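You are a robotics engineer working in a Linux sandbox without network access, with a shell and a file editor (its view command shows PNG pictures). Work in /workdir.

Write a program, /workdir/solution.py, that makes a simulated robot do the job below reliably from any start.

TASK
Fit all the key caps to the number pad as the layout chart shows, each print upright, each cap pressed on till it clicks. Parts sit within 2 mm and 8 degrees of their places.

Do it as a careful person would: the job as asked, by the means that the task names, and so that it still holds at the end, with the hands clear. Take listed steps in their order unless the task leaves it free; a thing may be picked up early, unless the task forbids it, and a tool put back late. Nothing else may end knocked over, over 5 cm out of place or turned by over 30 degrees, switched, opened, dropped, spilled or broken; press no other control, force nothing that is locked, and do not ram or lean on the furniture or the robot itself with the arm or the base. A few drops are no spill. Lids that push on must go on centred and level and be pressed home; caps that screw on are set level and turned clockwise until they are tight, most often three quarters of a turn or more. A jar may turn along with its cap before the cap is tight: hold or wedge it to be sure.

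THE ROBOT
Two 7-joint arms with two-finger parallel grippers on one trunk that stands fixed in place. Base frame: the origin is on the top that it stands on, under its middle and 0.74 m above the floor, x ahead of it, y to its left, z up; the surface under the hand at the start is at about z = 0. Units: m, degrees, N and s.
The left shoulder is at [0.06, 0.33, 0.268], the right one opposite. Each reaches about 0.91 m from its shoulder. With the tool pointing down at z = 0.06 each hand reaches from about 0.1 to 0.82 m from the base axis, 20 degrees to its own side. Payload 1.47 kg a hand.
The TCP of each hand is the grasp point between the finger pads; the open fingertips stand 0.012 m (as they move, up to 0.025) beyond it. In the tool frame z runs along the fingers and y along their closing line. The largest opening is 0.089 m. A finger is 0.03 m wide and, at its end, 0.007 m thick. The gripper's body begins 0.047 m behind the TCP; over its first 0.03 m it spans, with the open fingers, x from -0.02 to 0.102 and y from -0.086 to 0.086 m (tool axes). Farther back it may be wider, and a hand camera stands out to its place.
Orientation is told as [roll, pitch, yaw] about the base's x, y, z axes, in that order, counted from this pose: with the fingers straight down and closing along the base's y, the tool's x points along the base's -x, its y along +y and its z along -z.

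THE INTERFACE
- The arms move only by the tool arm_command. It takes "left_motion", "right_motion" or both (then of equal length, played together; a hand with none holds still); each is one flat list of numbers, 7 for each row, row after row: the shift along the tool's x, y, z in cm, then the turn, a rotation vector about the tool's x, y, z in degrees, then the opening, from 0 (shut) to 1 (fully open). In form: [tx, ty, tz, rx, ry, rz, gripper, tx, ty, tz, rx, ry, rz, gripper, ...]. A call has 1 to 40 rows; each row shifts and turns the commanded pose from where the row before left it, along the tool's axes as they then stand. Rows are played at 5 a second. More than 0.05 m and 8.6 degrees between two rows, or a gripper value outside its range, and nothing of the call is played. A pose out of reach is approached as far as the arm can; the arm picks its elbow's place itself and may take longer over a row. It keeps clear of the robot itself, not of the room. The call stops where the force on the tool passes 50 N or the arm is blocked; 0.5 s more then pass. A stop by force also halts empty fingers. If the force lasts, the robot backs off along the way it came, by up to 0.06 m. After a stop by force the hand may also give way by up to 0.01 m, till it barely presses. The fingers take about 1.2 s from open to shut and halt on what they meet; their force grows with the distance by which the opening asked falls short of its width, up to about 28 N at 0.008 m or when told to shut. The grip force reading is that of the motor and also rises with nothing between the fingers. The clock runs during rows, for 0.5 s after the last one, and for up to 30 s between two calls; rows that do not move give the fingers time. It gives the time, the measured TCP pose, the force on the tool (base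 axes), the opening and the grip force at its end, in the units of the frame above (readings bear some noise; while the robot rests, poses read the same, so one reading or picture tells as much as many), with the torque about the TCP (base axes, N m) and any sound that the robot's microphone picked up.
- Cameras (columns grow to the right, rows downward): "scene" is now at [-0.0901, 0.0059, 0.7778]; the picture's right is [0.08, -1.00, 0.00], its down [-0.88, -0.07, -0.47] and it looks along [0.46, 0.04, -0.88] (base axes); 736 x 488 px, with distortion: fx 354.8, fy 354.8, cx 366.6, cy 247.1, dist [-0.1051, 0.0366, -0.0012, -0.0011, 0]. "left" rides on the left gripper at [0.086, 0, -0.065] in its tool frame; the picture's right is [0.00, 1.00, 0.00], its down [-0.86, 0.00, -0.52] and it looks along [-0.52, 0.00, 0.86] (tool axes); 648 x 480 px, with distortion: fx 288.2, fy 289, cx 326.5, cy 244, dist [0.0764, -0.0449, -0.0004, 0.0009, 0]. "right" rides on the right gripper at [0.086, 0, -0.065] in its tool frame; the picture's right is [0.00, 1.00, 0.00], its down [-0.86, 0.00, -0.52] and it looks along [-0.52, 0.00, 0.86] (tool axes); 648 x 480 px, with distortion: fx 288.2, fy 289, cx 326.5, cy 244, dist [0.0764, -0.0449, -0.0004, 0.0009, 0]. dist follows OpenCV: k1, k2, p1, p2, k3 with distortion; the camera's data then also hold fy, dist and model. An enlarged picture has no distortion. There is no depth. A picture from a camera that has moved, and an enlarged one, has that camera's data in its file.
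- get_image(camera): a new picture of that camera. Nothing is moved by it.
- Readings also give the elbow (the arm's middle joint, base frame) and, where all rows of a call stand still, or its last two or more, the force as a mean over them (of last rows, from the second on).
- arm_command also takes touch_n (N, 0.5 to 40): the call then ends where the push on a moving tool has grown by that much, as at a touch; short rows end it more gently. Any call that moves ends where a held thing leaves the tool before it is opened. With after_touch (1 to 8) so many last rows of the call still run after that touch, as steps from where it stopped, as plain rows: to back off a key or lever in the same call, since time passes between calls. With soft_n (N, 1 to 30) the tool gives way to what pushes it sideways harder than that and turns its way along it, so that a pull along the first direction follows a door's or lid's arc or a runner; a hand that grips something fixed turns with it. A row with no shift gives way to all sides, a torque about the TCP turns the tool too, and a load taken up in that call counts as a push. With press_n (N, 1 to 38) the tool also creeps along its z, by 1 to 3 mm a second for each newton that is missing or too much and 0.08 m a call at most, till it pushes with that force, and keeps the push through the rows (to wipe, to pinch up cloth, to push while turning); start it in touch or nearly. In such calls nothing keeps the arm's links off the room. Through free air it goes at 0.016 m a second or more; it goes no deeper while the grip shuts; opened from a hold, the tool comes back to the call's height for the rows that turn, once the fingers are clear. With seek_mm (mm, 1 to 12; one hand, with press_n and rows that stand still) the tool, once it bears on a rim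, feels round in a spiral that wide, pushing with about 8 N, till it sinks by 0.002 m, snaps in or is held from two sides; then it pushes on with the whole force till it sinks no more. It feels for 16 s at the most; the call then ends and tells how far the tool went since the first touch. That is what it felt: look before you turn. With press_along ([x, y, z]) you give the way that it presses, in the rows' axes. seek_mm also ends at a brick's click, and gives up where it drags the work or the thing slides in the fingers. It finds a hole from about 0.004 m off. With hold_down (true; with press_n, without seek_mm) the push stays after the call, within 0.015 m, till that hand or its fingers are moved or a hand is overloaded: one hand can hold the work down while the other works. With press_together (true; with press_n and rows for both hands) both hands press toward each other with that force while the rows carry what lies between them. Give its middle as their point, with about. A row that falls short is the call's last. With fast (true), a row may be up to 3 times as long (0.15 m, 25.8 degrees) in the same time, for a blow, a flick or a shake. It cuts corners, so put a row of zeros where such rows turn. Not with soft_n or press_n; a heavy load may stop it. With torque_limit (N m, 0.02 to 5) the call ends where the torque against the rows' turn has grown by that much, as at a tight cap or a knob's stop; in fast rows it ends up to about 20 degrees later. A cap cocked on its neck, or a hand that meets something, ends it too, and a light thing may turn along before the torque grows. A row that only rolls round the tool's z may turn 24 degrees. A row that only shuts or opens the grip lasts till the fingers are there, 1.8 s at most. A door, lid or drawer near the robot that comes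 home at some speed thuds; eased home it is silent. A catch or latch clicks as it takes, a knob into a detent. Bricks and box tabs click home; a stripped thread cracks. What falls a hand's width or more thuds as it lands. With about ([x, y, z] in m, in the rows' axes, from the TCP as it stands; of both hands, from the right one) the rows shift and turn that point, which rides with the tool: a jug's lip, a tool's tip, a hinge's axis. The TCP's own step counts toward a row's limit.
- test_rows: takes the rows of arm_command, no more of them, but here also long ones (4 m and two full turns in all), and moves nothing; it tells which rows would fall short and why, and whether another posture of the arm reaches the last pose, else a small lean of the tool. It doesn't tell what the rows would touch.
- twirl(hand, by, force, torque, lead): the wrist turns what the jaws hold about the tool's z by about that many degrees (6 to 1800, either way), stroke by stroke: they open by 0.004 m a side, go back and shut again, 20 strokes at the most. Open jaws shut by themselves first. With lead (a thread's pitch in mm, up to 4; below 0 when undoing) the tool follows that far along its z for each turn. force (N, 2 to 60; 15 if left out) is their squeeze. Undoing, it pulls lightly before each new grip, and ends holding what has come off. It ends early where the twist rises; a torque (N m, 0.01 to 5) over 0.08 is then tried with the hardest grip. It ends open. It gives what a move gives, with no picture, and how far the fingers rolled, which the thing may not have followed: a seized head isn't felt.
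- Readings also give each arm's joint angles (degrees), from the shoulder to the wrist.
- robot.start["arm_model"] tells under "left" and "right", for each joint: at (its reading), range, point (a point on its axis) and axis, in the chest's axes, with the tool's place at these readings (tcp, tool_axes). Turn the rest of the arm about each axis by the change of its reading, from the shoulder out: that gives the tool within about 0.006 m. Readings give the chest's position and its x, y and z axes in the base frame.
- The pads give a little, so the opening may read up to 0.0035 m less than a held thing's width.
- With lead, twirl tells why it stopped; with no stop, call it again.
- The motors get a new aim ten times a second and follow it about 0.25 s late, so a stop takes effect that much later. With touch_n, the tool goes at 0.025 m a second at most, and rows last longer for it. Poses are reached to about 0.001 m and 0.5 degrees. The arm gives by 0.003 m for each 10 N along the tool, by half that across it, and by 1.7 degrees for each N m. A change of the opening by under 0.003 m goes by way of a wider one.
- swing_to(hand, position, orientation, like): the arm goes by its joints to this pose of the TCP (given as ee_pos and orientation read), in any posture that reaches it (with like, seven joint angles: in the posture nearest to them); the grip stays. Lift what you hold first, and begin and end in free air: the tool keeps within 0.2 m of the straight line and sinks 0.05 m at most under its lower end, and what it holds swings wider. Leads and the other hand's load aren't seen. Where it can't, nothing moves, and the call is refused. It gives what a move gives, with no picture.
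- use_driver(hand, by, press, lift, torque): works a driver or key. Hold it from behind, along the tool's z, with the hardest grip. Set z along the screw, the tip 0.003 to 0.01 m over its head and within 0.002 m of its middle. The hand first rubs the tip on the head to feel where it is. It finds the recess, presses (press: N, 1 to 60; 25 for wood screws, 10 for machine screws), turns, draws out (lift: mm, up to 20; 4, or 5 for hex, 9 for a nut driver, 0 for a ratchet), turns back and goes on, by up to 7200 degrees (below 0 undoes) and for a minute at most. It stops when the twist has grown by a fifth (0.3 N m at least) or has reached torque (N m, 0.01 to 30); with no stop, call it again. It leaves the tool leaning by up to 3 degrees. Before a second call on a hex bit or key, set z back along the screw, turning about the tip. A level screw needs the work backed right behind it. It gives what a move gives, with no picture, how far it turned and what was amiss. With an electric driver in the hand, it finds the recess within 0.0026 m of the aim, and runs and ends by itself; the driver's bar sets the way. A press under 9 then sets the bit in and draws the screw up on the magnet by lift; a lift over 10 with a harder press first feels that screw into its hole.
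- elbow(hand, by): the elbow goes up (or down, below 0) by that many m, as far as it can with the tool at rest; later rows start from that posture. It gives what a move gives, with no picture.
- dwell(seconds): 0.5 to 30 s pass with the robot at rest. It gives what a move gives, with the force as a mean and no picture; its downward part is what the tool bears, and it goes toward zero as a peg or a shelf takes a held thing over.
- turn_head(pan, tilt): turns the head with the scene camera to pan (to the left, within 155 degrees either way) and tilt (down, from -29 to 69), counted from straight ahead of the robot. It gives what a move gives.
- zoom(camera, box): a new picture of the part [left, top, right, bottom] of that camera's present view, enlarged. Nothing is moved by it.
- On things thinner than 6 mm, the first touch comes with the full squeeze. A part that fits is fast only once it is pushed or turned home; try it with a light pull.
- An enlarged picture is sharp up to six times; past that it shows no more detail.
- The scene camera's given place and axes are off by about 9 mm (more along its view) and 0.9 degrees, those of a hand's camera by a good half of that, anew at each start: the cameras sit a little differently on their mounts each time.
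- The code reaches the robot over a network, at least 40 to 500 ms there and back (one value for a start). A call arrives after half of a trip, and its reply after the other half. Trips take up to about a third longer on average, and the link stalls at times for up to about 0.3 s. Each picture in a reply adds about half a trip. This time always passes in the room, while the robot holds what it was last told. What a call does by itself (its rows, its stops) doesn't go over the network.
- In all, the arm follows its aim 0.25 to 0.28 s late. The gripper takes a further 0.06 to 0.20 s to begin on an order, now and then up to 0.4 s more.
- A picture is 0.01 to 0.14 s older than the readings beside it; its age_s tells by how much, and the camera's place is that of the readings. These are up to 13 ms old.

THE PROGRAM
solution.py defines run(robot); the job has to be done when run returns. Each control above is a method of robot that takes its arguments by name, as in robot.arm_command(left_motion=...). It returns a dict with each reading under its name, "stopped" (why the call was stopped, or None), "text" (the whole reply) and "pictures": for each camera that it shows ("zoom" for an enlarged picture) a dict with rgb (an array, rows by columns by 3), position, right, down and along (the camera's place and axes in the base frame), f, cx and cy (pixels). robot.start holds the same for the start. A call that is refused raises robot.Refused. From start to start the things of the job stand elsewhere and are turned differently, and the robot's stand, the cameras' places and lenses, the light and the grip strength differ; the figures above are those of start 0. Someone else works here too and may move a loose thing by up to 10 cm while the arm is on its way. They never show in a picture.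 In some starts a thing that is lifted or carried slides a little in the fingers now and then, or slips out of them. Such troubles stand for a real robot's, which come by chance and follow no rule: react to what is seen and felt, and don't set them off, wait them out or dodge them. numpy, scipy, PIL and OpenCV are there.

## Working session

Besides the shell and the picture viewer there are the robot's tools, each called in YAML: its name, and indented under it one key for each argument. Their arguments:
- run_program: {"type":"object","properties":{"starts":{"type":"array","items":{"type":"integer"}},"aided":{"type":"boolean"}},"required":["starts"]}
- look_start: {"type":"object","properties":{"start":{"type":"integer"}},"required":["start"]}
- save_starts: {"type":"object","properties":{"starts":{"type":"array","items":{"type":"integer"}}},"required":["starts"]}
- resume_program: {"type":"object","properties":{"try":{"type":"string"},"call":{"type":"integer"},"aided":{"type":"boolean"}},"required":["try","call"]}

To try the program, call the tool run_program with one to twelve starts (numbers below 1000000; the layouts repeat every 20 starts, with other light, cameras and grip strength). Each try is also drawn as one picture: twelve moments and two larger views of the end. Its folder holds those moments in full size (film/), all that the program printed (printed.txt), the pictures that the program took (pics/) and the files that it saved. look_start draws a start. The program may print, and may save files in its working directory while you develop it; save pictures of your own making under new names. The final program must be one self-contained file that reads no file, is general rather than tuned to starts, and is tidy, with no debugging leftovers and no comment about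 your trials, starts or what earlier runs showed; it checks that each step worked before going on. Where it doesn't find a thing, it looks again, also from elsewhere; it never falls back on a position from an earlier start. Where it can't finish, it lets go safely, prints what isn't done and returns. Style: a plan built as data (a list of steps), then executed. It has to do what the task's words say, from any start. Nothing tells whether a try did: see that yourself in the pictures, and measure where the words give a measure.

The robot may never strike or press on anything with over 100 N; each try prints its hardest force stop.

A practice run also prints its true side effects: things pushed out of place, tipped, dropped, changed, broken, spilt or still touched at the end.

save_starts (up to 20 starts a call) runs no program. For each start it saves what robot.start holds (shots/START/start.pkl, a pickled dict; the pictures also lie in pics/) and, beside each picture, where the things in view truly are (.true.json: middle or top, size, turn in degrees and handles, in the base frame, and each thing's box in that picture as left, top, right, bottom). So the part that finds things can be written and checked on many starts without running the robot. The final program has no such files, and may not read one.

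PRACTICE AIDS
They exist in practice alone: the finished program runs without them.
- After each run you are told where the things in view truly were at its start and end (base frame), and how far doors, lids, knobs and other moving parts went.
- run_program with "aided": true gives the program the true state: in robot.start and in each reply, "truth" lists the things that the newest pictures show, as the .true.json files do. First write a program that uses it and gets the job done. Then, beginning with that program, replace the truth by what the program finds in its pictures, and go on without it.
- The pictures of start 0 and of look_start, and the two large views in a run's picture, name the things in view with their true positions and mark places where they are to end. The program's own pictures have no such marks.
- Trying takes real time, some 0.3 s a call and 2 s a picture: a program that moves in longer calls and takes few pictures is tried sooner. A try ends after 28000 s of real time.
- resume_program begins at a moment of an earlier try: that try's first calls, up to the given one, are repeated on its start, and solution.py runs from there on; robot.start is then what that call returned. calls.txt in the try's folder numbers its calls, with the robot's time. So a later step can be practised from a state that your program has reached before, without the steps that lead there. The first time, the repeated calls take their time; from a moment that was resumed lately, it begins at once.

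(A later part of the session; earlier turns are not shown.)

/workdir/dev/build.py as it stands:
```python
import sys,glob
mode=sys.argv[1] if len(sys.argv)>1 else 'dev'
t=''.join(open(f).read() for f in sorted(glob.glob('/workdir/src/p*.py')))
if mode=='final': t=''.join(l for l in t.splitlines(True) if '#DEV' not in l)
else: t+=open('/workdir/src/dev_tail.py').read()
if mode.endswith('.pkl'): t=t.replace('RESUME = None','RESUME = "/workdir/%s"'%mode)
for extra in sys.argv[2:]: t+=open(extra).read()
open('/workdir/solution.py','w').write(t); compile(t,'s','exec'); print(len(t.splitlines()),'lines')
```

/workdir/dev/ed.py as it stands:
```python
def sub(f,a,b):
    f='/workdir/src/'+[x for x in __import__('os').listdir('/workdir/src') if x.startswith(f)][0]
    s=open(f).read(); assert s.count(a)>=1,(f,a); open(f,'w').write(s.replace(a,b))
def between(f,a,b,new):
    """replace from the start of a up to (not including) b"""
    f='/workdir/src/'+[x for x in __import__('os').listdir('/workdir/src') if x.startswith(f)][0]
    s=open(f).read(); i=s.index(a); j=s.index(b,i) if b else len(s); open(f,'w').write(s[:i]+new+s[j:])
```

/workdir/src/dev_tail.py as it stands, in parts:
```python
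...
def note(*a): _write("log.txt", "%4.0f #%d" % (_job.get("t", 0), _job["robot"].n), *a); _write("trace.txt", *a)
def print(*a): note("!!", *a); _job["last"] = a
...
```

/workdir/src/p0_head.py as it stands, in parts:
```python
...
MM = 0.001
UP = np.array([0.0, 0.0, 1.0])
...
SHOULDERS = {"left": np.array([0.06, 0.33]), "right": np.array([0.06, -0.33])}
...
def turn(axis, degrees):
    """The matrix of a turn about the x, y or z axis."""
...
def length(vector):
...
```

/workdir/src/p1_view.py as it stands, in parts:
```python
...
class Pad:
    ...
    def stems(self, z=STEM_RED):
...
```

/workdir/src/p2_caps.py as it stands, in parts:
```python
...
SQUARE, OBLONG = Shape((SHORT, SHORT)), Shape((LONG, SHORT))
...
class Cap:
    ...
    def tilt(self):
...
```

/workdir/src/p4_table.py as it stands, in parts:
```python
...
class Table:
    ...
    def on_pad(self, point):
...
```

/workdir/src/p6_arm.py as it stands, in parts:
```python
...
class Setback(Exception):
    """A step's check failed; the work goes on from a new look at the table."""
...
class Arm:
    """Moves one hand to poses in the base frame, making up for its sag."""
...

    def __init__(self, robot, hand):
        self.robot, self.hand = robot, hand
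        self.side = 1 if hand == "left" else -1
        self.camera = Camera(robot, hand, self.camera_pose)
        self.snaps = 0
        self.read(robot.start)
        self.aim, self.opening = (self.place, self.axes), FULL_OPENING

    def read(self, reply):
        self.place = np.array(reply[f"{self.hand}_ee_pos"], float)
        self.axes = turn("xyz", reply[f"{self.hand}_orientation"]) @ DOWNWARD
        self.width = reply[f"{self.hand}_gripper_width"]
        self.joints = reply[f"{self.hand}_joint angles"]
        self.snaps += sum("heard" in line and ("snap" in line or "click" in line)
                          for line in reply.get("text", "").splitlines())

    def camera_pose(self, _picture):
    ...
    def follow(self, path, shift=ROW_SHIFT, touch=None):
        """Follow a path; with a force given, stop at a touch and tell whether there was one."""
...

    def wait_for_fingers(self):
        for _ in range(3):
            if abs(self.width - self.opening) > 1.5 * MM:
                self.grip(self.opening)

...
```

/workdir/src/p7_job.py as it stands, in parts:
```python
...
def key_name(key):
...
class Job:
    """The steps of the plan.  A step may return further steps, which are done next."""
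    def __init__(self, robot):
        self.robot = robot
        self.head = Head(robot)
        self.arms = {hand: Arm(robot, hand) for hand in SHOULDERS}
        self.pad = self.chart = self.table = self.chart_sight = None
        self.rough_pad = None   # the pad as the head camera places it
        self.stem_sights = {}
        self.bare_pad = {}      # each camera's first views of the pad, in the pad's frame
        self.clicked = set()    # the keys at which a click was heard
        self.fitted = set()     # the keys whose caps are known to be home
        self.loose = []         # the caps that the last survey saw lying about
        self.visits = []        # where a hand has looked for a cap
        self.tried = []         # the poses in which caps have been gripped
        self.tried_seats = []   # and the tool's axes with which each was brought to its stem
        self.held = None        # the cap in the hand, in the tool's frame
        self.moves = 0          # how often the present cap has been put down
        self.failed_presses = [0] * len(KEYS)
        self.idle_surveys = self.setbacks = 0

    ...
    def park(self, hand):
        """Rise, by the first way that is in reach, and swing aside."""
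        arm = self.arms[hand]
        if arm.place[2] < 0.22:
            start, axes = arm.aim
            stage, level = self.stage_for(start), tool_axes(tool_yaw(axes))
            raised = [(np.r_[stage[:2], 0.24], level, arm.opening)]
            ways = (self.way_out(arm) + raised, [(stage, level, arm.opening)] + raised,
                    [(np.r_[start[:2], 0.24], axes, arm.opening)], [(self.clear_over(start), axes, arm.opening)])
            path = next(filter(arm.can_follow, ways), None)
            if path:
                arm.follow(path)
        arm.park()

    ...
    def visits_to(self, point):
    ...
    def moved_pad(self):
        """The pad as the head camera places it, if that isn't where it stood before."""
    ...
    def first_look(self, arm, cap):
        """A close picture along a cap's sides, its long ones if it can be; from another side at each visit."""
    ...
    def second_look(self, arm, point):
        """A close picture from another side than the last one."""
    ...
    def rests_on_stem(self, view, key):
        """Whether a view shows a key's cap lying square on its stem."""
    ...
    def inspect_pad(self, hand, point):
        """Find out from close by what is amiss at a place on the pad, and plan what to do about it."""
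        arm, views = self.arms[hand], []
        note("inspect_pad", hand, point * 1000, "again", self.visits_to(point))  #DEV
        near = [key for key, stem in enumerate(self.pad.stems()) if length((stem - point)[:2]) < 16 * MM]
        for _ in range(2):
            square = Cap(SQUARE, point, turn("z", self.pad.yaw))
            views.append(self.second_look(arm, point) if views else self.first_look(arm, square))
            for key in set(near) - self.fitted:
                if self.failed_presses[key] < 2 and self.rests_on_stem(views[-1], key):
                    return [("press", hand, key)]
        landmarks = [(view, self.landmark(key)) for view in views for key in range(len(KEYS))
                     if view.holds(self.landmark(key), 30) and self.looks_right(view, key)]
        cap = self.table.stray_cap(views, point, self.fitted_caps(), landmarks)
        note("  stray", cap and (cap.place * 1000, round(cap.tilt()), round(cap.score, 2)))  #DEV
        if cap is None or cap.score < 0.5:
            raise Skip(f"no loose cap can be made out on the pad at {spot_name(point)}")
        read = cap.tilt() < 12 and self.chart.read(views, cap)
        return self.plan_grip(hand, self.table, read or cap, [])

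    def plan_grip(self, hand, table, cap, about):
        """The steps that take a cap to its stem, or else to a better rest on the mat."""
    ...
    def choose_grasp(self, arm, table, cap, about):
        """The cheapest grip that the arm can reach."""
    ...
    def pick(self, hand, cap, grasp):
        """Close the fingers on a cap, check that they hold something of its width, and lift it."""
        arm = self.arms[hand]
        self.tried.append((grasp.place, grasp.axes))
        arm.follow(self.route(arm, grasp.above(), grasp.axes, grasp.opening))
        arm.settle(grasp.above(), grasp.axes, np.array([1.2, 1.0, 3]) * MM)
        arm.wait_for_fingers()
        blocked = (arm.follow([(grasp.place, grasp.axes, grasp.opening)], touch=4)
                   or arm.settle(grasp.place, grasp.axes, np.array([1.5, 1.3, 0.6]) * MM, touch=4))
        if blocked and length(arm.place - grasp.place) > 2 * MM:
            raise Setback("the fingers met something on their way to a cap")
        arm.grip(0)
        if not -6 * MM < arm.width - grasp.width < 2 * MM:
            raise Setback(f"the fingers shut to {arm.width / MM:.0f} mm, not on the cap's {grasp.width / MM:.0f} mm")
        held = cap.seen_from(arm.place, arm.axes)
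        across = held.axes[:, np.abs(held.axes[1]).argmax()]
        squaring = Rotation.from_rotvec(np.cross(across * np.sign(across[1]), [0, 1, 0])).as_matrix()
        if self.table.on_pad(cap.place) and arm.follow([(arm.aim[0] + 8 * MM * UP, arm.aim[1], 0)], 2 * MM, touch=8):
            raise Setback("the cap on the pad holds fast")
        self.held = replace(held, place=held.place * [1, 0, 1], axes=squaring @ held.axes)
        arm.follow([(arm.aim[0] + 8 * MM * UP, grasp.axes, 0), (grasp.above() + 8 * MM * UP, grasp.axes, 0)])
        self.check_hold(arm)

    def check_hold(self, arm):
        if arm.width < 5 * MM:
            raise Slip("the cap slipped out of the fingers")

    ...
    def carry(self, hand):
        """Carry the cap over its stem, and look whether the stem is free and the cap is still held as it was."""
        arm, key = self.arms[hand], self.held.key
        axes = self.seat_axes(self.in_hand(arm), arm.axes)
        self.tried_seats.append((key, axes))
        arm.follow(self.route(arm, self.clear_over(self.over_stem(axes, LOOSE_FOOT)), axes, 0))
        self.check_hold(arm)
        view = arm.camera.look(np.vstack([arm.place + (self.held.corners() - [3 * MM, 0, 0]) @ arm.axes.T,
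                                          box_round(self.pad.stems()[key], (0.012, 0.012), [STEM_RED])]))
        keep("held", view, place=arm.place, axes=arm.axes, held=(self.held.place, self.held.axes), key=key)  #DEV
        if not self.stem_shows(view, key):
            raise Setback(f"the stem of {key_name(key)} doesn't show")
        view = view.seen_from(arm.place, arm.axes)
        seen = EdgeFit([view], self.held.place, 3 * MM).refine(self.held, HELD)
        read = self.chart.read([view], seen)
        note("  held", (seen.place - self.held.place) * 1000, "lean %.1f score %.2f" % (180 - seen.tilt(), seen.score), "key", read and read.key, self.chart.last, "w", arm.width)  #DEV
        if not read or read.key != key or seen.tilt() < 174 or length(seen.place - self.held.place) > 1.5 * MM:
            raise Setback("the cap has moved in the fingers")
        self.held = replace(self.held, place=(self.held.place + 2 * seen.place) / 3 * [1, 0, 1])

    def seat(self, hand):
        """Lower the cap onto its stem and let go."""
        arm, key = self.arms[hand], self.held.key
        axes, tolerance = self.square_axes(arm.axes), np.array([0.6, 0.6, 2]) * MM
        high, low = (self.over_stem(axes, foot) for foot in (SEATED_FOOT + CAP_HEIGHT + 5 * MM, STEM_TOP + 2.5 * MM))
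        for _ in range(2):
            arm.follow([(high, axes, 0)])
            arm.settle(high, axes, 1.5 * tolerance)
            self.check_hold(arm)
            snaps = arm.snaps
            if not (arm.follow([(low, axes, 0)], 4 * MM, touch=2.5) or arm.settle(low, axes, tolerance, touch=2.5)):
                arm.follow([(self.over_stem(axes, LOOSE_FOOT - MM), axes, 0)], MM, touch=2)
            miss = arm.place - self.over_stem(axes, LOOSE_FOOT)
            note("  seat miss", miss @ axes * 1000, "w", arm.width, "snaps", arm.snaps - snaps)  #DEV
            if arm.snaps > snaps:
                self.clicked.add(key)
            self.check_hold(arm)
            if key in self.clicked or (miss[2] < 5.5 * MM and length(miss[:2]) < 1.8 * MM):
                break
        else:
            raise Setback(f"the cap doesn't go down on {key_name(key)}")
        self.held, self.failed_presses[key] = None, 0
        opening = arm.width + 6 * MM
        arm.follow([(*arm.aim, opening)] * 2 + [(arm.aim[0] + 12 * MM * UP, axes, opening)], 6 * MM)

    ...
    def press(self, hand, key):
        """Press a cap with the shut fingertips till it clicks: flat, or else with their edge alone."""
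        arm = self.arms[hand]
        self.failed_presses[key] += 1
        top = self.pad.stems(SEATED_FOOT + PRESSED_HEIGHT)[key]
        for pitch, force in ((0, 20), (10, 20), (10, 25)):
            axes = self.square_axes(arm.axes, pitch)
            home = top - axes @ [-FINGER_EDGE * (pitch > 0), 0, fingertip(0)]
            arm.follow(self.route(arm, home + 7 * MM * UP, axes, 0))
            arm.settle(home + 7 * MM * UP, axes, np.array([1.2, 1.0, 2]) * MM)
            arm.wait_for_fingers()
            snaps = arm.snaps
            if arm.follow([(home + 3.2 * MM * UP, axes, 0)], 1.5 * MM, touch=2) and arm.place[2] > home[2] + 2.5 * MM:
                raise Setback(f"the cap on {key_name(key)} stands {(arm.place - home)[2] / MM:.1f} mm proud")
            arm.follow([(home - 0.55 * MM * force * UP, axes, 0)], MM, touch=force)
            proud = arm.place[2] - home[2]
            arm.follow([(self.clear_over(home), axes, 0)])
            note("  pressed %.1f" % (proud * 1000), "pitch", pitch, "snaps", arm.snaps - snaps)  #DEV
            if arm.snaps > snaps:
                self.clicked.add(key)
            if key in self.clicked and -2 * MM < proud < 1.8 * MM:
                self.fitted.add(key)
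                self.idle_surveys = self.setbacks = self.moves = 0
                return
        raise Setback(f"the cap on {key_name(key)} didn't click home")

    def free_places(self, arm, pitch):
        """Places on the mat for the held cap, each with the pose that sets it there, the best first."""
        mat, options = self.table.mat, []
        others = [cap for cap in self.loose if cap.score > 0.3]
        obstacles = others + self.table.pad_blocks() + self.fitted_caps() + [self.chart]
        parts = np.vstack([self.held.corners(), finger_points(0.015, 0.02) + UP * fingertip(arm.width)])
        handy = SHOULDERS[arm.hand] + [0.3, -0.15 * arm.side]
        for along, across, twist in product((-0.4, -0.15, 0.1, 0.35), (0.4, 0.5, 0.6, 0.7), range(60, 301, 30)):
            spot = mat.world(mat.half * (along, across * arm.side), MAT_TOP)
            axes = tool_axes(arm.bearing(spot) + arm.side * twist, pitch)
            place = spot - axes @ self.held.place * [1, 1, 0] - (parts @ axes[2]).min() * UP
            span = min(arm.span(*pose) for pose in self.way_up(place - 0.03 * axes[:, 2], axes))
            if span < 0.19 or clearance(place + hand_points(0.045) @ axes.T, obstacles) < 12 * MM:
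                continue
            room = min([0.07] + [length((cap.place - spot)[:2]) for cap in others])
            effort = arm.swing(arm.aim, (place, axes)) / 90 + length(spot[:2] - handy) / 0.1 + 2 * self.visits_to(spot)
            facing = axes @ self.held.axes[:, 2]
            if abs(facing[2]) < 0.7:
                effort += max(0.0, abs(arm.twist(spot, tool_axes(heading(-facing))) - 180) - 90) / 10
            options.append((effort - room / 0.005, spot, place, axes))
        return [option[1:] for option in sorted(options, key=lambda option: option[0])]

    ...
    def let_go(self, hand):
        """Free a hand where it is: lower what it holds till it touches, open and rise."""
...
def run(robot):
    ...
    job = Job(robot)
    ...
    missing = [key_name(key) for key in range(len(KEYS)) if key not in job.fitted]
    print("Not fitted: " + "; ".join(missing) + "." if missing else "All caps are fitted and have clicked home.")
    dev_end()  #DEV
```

```bash
cd /workdir && cat > /tmp/e1.py <<'EOF'
exec(open('/workdir/dev/ed.py').read())
sub('p6','''    def __init__(self, robot, hand):
        self.robot, self.hand = robot, hand
''','''    def __init__(self, robot, hand, clicked):
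        self.robot, self.hand = robot, hand
        self.key, self.clicked = None, clicked      # the key being worked on, and those at which a click was heard
''')
sub('p6','''        self.snaps = 0
''','')
sub('p6','''        self.snaps += sum("heard" in line and ("snap" in line or "click" in line)
                          for line in reply.get("text", "").splitlines())
''','''        if any("heard" in line and ("snap" in line or "click" in line) for line in reply.get("text", "").splitlines()):
            self.clicked.add(self.key)
''')
sub('p6','''    def wait_for_fingers(self):''','''    def load(self):
        """The weight that the tool bears."""
        return -self.robot.dwell(seconds=1)[f"{self.hand}_ft_force"][2]

    def wait_for_fingers(self):''')
sub('p7','''        self.arms = {hand: Arm(robot, hand) for hand in SHOULDERS}
''','''        self.clicked = set()    # the keys at which a click was heard
        self.arms = {hand: Arm(robot, hand, self.clicked) for hand in SHOULDERS}
''')
sub('p7','''        self.clicked = set()    # the keys at which a click was heard
        self.fitted''','''        self.fitted''')
between('p7','''        near = [key for key, stem in enumerate(self.pad.stems()) if length((stem - point)[:2]) < 16 * MM]
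''','''        landmarks = [(view''','''        for _ in range(2):
            square = Cap(SQUARE, point, turn("z", self.pad.yaw))
            views.append(self.second_look(arm, point) if views else self.first_look(arm, square))
            key = self.key_to_press(views[-1:], point)
            if key is not None:
                return [("press", hand, key)]
''')
sub('p7','''        read = cap.tilt() < 12 and self.chart.read(views, cap)
        return self.plan_grip(hand, self.table, read or cap, [])
''','''        key = self.key_to_press(views, cap.place)
        if key is not None:
            return [("press", hand, key)]
        read = cap.tilt() < 12 and self.chart.read(views, cap)
        return self.plan_grip(hand, self.table, read or cap, [])

    def key_to_press(self, views, point):
        """A key near a point whose cap lies on its stem; if pressing has failed twice, at every second visit only."""
        for key, stem in enumerate(self.pad.stems()):
            due = key not in self.fitted and (self.failed_presses[key] < 2 or self.visits_to(point) % 2 == 0)
            if due and length((stem - point)[:2]) < 16 * MM and any(self.rests_on_stem(view, key) for view in views):
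                return key
        return None
''')
sub('p7','''        arm = self.arms[hand]
        self.tried.append((grasp.place, grasp.axes))
''','''        arm = self.arms[hand]
        arm.key = None
        self.tried.append((grasp.place, grasp.axes))
''')
sub('p7','''        if self.table.on_pad(cap.place) and arm.follow([(arm.aim[0] + 8 * MM * UP, arm.aim[1], 0)], 2 * MM, touch=8):
            raise Setback("the cap on the pad holds fast")
''','''        if self.table.on_pad(cap.place):
            self.check_loose(arm)
''')
sub('p7','''    def check_hold(self, arm):''','''    def check_loose(self, arm):
        """Pull lightly at a cap gripped on the pad, and set it back if the pad's weight comes with it."""
        start, axes = arm.aim
        fast = arm.follow([(start + 4.5 * MM * UP, axes, 0)], 1.5 * MM, touch=8)
        note("  load", arm.load(), arm.load(), arm.place - start)  #DEV
        if fast or arm.load() > 1.5:
            arm.follow([(start, axes, 0)], MM)
            raise Setback("the cap on the pad holds fast")

    def check_hold(self, arm):''')
sub('p7','''        arm, key = self.arms[hand], self.held.key
        axes, tolerance =''','''        arm = self.arms[hand]
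        arm.key = key = self.held.key
        axes, tolerance =''')
sub('p7','''            snaps = arm.snaps
''','')
sub('p7','''"w", arm.width, "snaps", arm.snaps - snaps)  #DEV
            if arm.snaps > snaps:
                self.clicked.add(key)
''','''"w", arm.width, "clicked", key in self.clicked)  #DEV
''')
between('p7','''        arm = self.arms[hand]
        self.failed_presses[key] += 1''','''        top = self''','''        arm = self.arms[hand]
        arm.key = key
        self.failed_presses[key] += 1
''')
between('p7','''            note("  pressed %.1f"''','''    def free_places''','''            note("  pressed %.1f" % (proud * 1000), "pitch", pitch, "clicked", key in self.clicked)  #DEV
            down = -2 * MM < proud < 1.8 * MM
            if down and key in self.clicked:
                break
        else:
            if not down or self.failed_presses[key] < 2:
                raise Setback(f"the cap on {key_name(key)} didn't click home")
            print(f"No click was heard at {key_name(key)}, but its cap is down and gives no further.")
        self.fitted.add(key)
        self.idle_surveys = self.setbacks = self.moves = 0

''')
sub('p7','''"All caps are fitted and have clicked home."''','''"All caps are fitted and pressed home."''')
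EOF
python /tmp/e1.py && grep -n "snaps" src/*.py; 
cat > dev/fast.py <<'EOF'
_press, _n = Job.press, [0]
def _p(self, hand, key):
    _press(self, hand, key)
    _n[0] += 1
    arm = self.arms[hand]
    note("free load", arm.load(), arm.load())
    if _n[0] in (1, 2, 3, 4):
        cap = self.pad.cap(key)
        try:
            grasp = self.choose_grasp(arm, self.table, replace(cap, key=None), [])
            self.pick(hand, cap, grasp)
        except (Setback, Skip) as e:
            note("HOOK", e)
            self.let_go(hand)
            self.park(hand)
            note("HOOK watch", self.moved_pad())
    if _n[0] == 4:
        raise SystemExit
Job.press = _p
_run = run
def run(robot):
    try: _run(robot)
    except SystemExit: note("done")
EOF
python dev/build.py dev dev/fast.py && python dev/names.py
```

```text
1964 lines
undefined set()
self attrs {'__dict__'}
unused {'persistent_load', '__getattr__', 'persistent_id'}
```

run_program:
  starts: [418,401]

```text
start 418: the program ran to its end; ended at 266 s after 199 calls; force stops 0; side effects: none; picture: runs/025_start418/film.png
truly, at the start (base frame, m): key cap middle [0.325, 0.136, 0.02], turned -63.0 degrees; key cap middle [0.316, -0.043, 0.02], turned 119.0 degrees; key cap middle [0.366, 0.163, 0.02], turned -150.0 degrees; key cap middle [0.215, 0.308, 0.02], turned -1.0 degrees; key cap middle [0.48, -0.11, 0.02], turned -78.0 degrees; key cap middle [0.28, 0.351, 0.02], turned -41.0 degrees; key cap middle [0.267, -0.02, 0.02], turned 82.0 degrees; key cap middle [0.171, 0.096, 0.016], turned 80.0 degrees; key cap middle [0.466, 0.044, 0.02], turned -147.0 degrees; key cap middle [0.401, 0.217, 0.02], turned 67.0 degrees; key cap middle [0.216, 0.005, 0.02], turned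 87.0 degrees; key cap middle [0.423, 0.37, 0.02], turned -166.0 degrees; key cap middle [0.221, 0.091, 0.02], turned 157.0 degrees; key cap middle [0.339, -0.205, 0.02], turned -34.0 degrees; key cap middle [0.208, -0.236, 0.02], turned -56.0 degrees; key cap middle [0.286, -0.273, 0.02], turned 141.0 degrees
truly, at the end (base frame, m): key cap middle [0.383, 0.079, 0.042], turned -90.0 degrees; key cap middle [0.316, -0.043, 0.02], turned 119.0 degrees; key cap middle [0.383, 0.041, 0.042], turned -90.0 degrees; key cap middle [0.215, 0.308, 0.02], turned -1.0 degrees; key cap middle [0.48, -0.11, 0.02], turned -78.0 degrees; key cap middle [0.28, 0.351, 0.02], turned -41.0 degrees; key cap middle [0.267, -0.02, 0.02], turned 82.0 degrees; key cap middle [0.17, 0.096, 0.016], turned 81.0 degrees; key cap middle [0.345, 0.079, 0.042], turned -90.0 degrees; key cap middle [0.401, 0.217, 0.02], turned 67.0 degrees; key cap middle [0.216, 0.005, 0.02], turned 87.0 degrees; key cap middle [0.423, 0.37, 0.02], turned -166.0 degrees; key cap middle [0.326, 0.06, 0.042], turned -90.0 degrees; key cap middle [0.339, -0.205, 0.02], turned -34.0 degrees; key cap middle [0.208, -0.236, 0.02], turned -56.0 degrees; key cap middle [0.286, -0.273, 0.02], turned 141.0 degrees

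start 401: the program ran to its end; ended at 396 s after 239 calls; force stops 0; side effects: none; picture: runs/025_start401/film.png
truly, at the start (base frame, m): key cap middle [0.442, -0.073, 0.02], turned -16.0 degrees; key cap middle [0.47, 0.219, 0.02], turned 138.0 degrees; key cap middle [0.249, -0.119, 0.02], turned 19.0 degrees; key cap middle [0.349, 0.348, 0.006], turned -117.0 degrees; key cap middle [0.224, -0.029, 0.02], turned -125.0 degrees; key cap middle [0.188, 0.159, 0.02], turned -56.0 degrees; key cap middle [0.316, -0.363, 0.006], turned 121.0 degrees; key cap middle [0.387, 0.303, 0.02], turned 126.0 degrees; key cap middle [0.229, -0.186, 0.02], turned -105.0 degrees; key cap middle [0.312, 0.088, 0.02], turned 54.0 degrees; key cap middle [0.376, -0.125, 0.02], turned -80.0 degrees; key cap middle [0.216, 0.107, 0.02], turned -137.0 degrees; key cap middle [0.248, -0.321, 0.02], turned 126.0 degrees; key cap middle [0.185, 0.066, 0.02], turned -80.0 degrees; key cap middle [0.435, -0.297, 0.02], turned -42.0 degrees; key cap middle [0.416, 0.103, 0.02], turned 45.0 degrees
truly, at the end (base frame, m): key cap middle [0.442, -0.073, 0.02], turned -16.0 degrees; key cap middle [0.47, 0.219, 0.02], turned 138.0 degrees; key cap middle [0.249, -0.119, 0.02], turned 19.0 degrees; key cap middle [0.349, 0.348, 0.006], turned -117.0 degrees; key cap middle [0.224, -0.029, 0.02], turned -125.0 degrees; key cap middle [0.364, 0.009, 0.042], turned -90.0 degrees; key cap middle [0.316, -0.363, 0.006], turned 121.0 degrees; key cap middle [0.387, 0.303, 0.02], turned 126.0 degrees; key cap middle [0.229, -0.186, 0.02], turned -105.0 degrees; key cap middle [0.321, 0.094, 0.02], turned -172.0 degrees; key cap middle [0.376, -0.125, 0.02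], turned -80.0 degrees; key cap middle [0.326, 0.028, 0.042], turned -91.0 degrees; key cap middle [0.248, -0.321, 0.02], turned 126.0 degrees; key cap middle [0.326, -0.01, 0.042], turned -90.0 degrees; key cap middle [0.435, -0.297, 0.02], turned -42.0 degrees; key cap middle [0.307, 0.018, 0.042], turned -90.0 degrees
```

```bash
cd /workdir && grep -h "load\|HOOK\|pad watch\|!!" runs/025_start*/log.txt | cut -c1-170
```

```text
  52 #37 pad watch [0. 0.] 0.0 0.99
  85 #55 !! Step carry: the cap slipped out of the fingers.
  98 #63 pad watch [0. 0.] 0.0 0.99
 146 #93 free load 0.1 -0.1
 158 #101   load 6.0 5.4 [-0.  0.  0.]
 166 #103 HOOK the cap on the pad holds fast
 175 #108 pad watch [0. 0.] 0.0 0.98
 175 #108 HOOK watch None
 210 #130 free load -0.3 -0.7
 226 #139   load 5.4 5.9 [-0. -0.  0.]
 233 #141 HOOK the cap on the pad holds fast
 241 #146 pad watch [0. 0.] 0.0 0.98
 241 #146 HOOK watch None
 278 #170 free load -0.7 0.8
 291 #177   load 3.9 4.2 [ 0. -0.  0.]
 298 #179 HOOK the cap on the pad holds fast
 304 #184 pad watch [0. 0.] 0.0 0.99
 304 #184 HOOK watch None
 369 #225 free load 1.0 -0.0
 382 #232   load 5.2 4.3 [-0.  0.  0.]
 389 #234 HOOK the cap on the pad holds fast
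 395 #239 pad watch [0. 0.] 0.0 0.98
 395 #239 HOOK watch None
  42 #37 pad watch [0. 0.] 0.0 0.99
  80 #69 free load 0.3 0.4
  93 #78   load 3.6 3.3 [-0.  0.  0.]
  99 #80 HOOK the cap on the pad holds fast
 105 #85 pad watch [0. 0.] 0.0 0.97
 105 #85 HOOK watch None
 137 #111 free load -1.2 0.1
 148 #118   load 3.8 3.4 [-0.  0.  0.]
 154 #120 HOOK the cap on the pad holds fast
 159 #125 pad watch [0. 0.] 0.0 0.97
 159 #125 HOOK watch None
 188 #147 free load 0.3 -0.5
 199 #154   load 5.1 4.5 [-0. -0.  0.]
 205 #156 HOOK the cap on the pad holds fast
 211 #161 pad watch [0. 0.] 0.0 0.98
 211 #161 HOOK watch None
 243 #185 free load 0.9 0.1
 254 #192   load 4.5 4.2 [-0.  0.  0.]
 260 #194 HOOK the cap on the pad holds fast
 266 #199 pad watch [0. 0.] 0.0 0.98
 266 #199 HOOK watch None
```

```bash
cd /workdir && cat > /tmp/e1.py <<'EOF'
exec(open('/workdir/dev/ed.py').read())
sub('p6','dwell(seconds=1)','dwell(seconds=2)')
between('p7','''        fast = arm.follow([(start + 4.5''','''            arm.follow([(start, axes, 0)], MM)''','''        if arm.follow([(start + 4.5 * MM * UP, axes, 0)], 1.5 * MM, touch=8) or arm.load() > 2.2:
''')
EOF
python /tmp/e1.py && python dev/build.py && python dev/names.py
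```

```text
1939 lines
undefined set()
self attrs {'__dict__'}
unused {'persistent_id', 'persistent_load', '__getattr__'}
```

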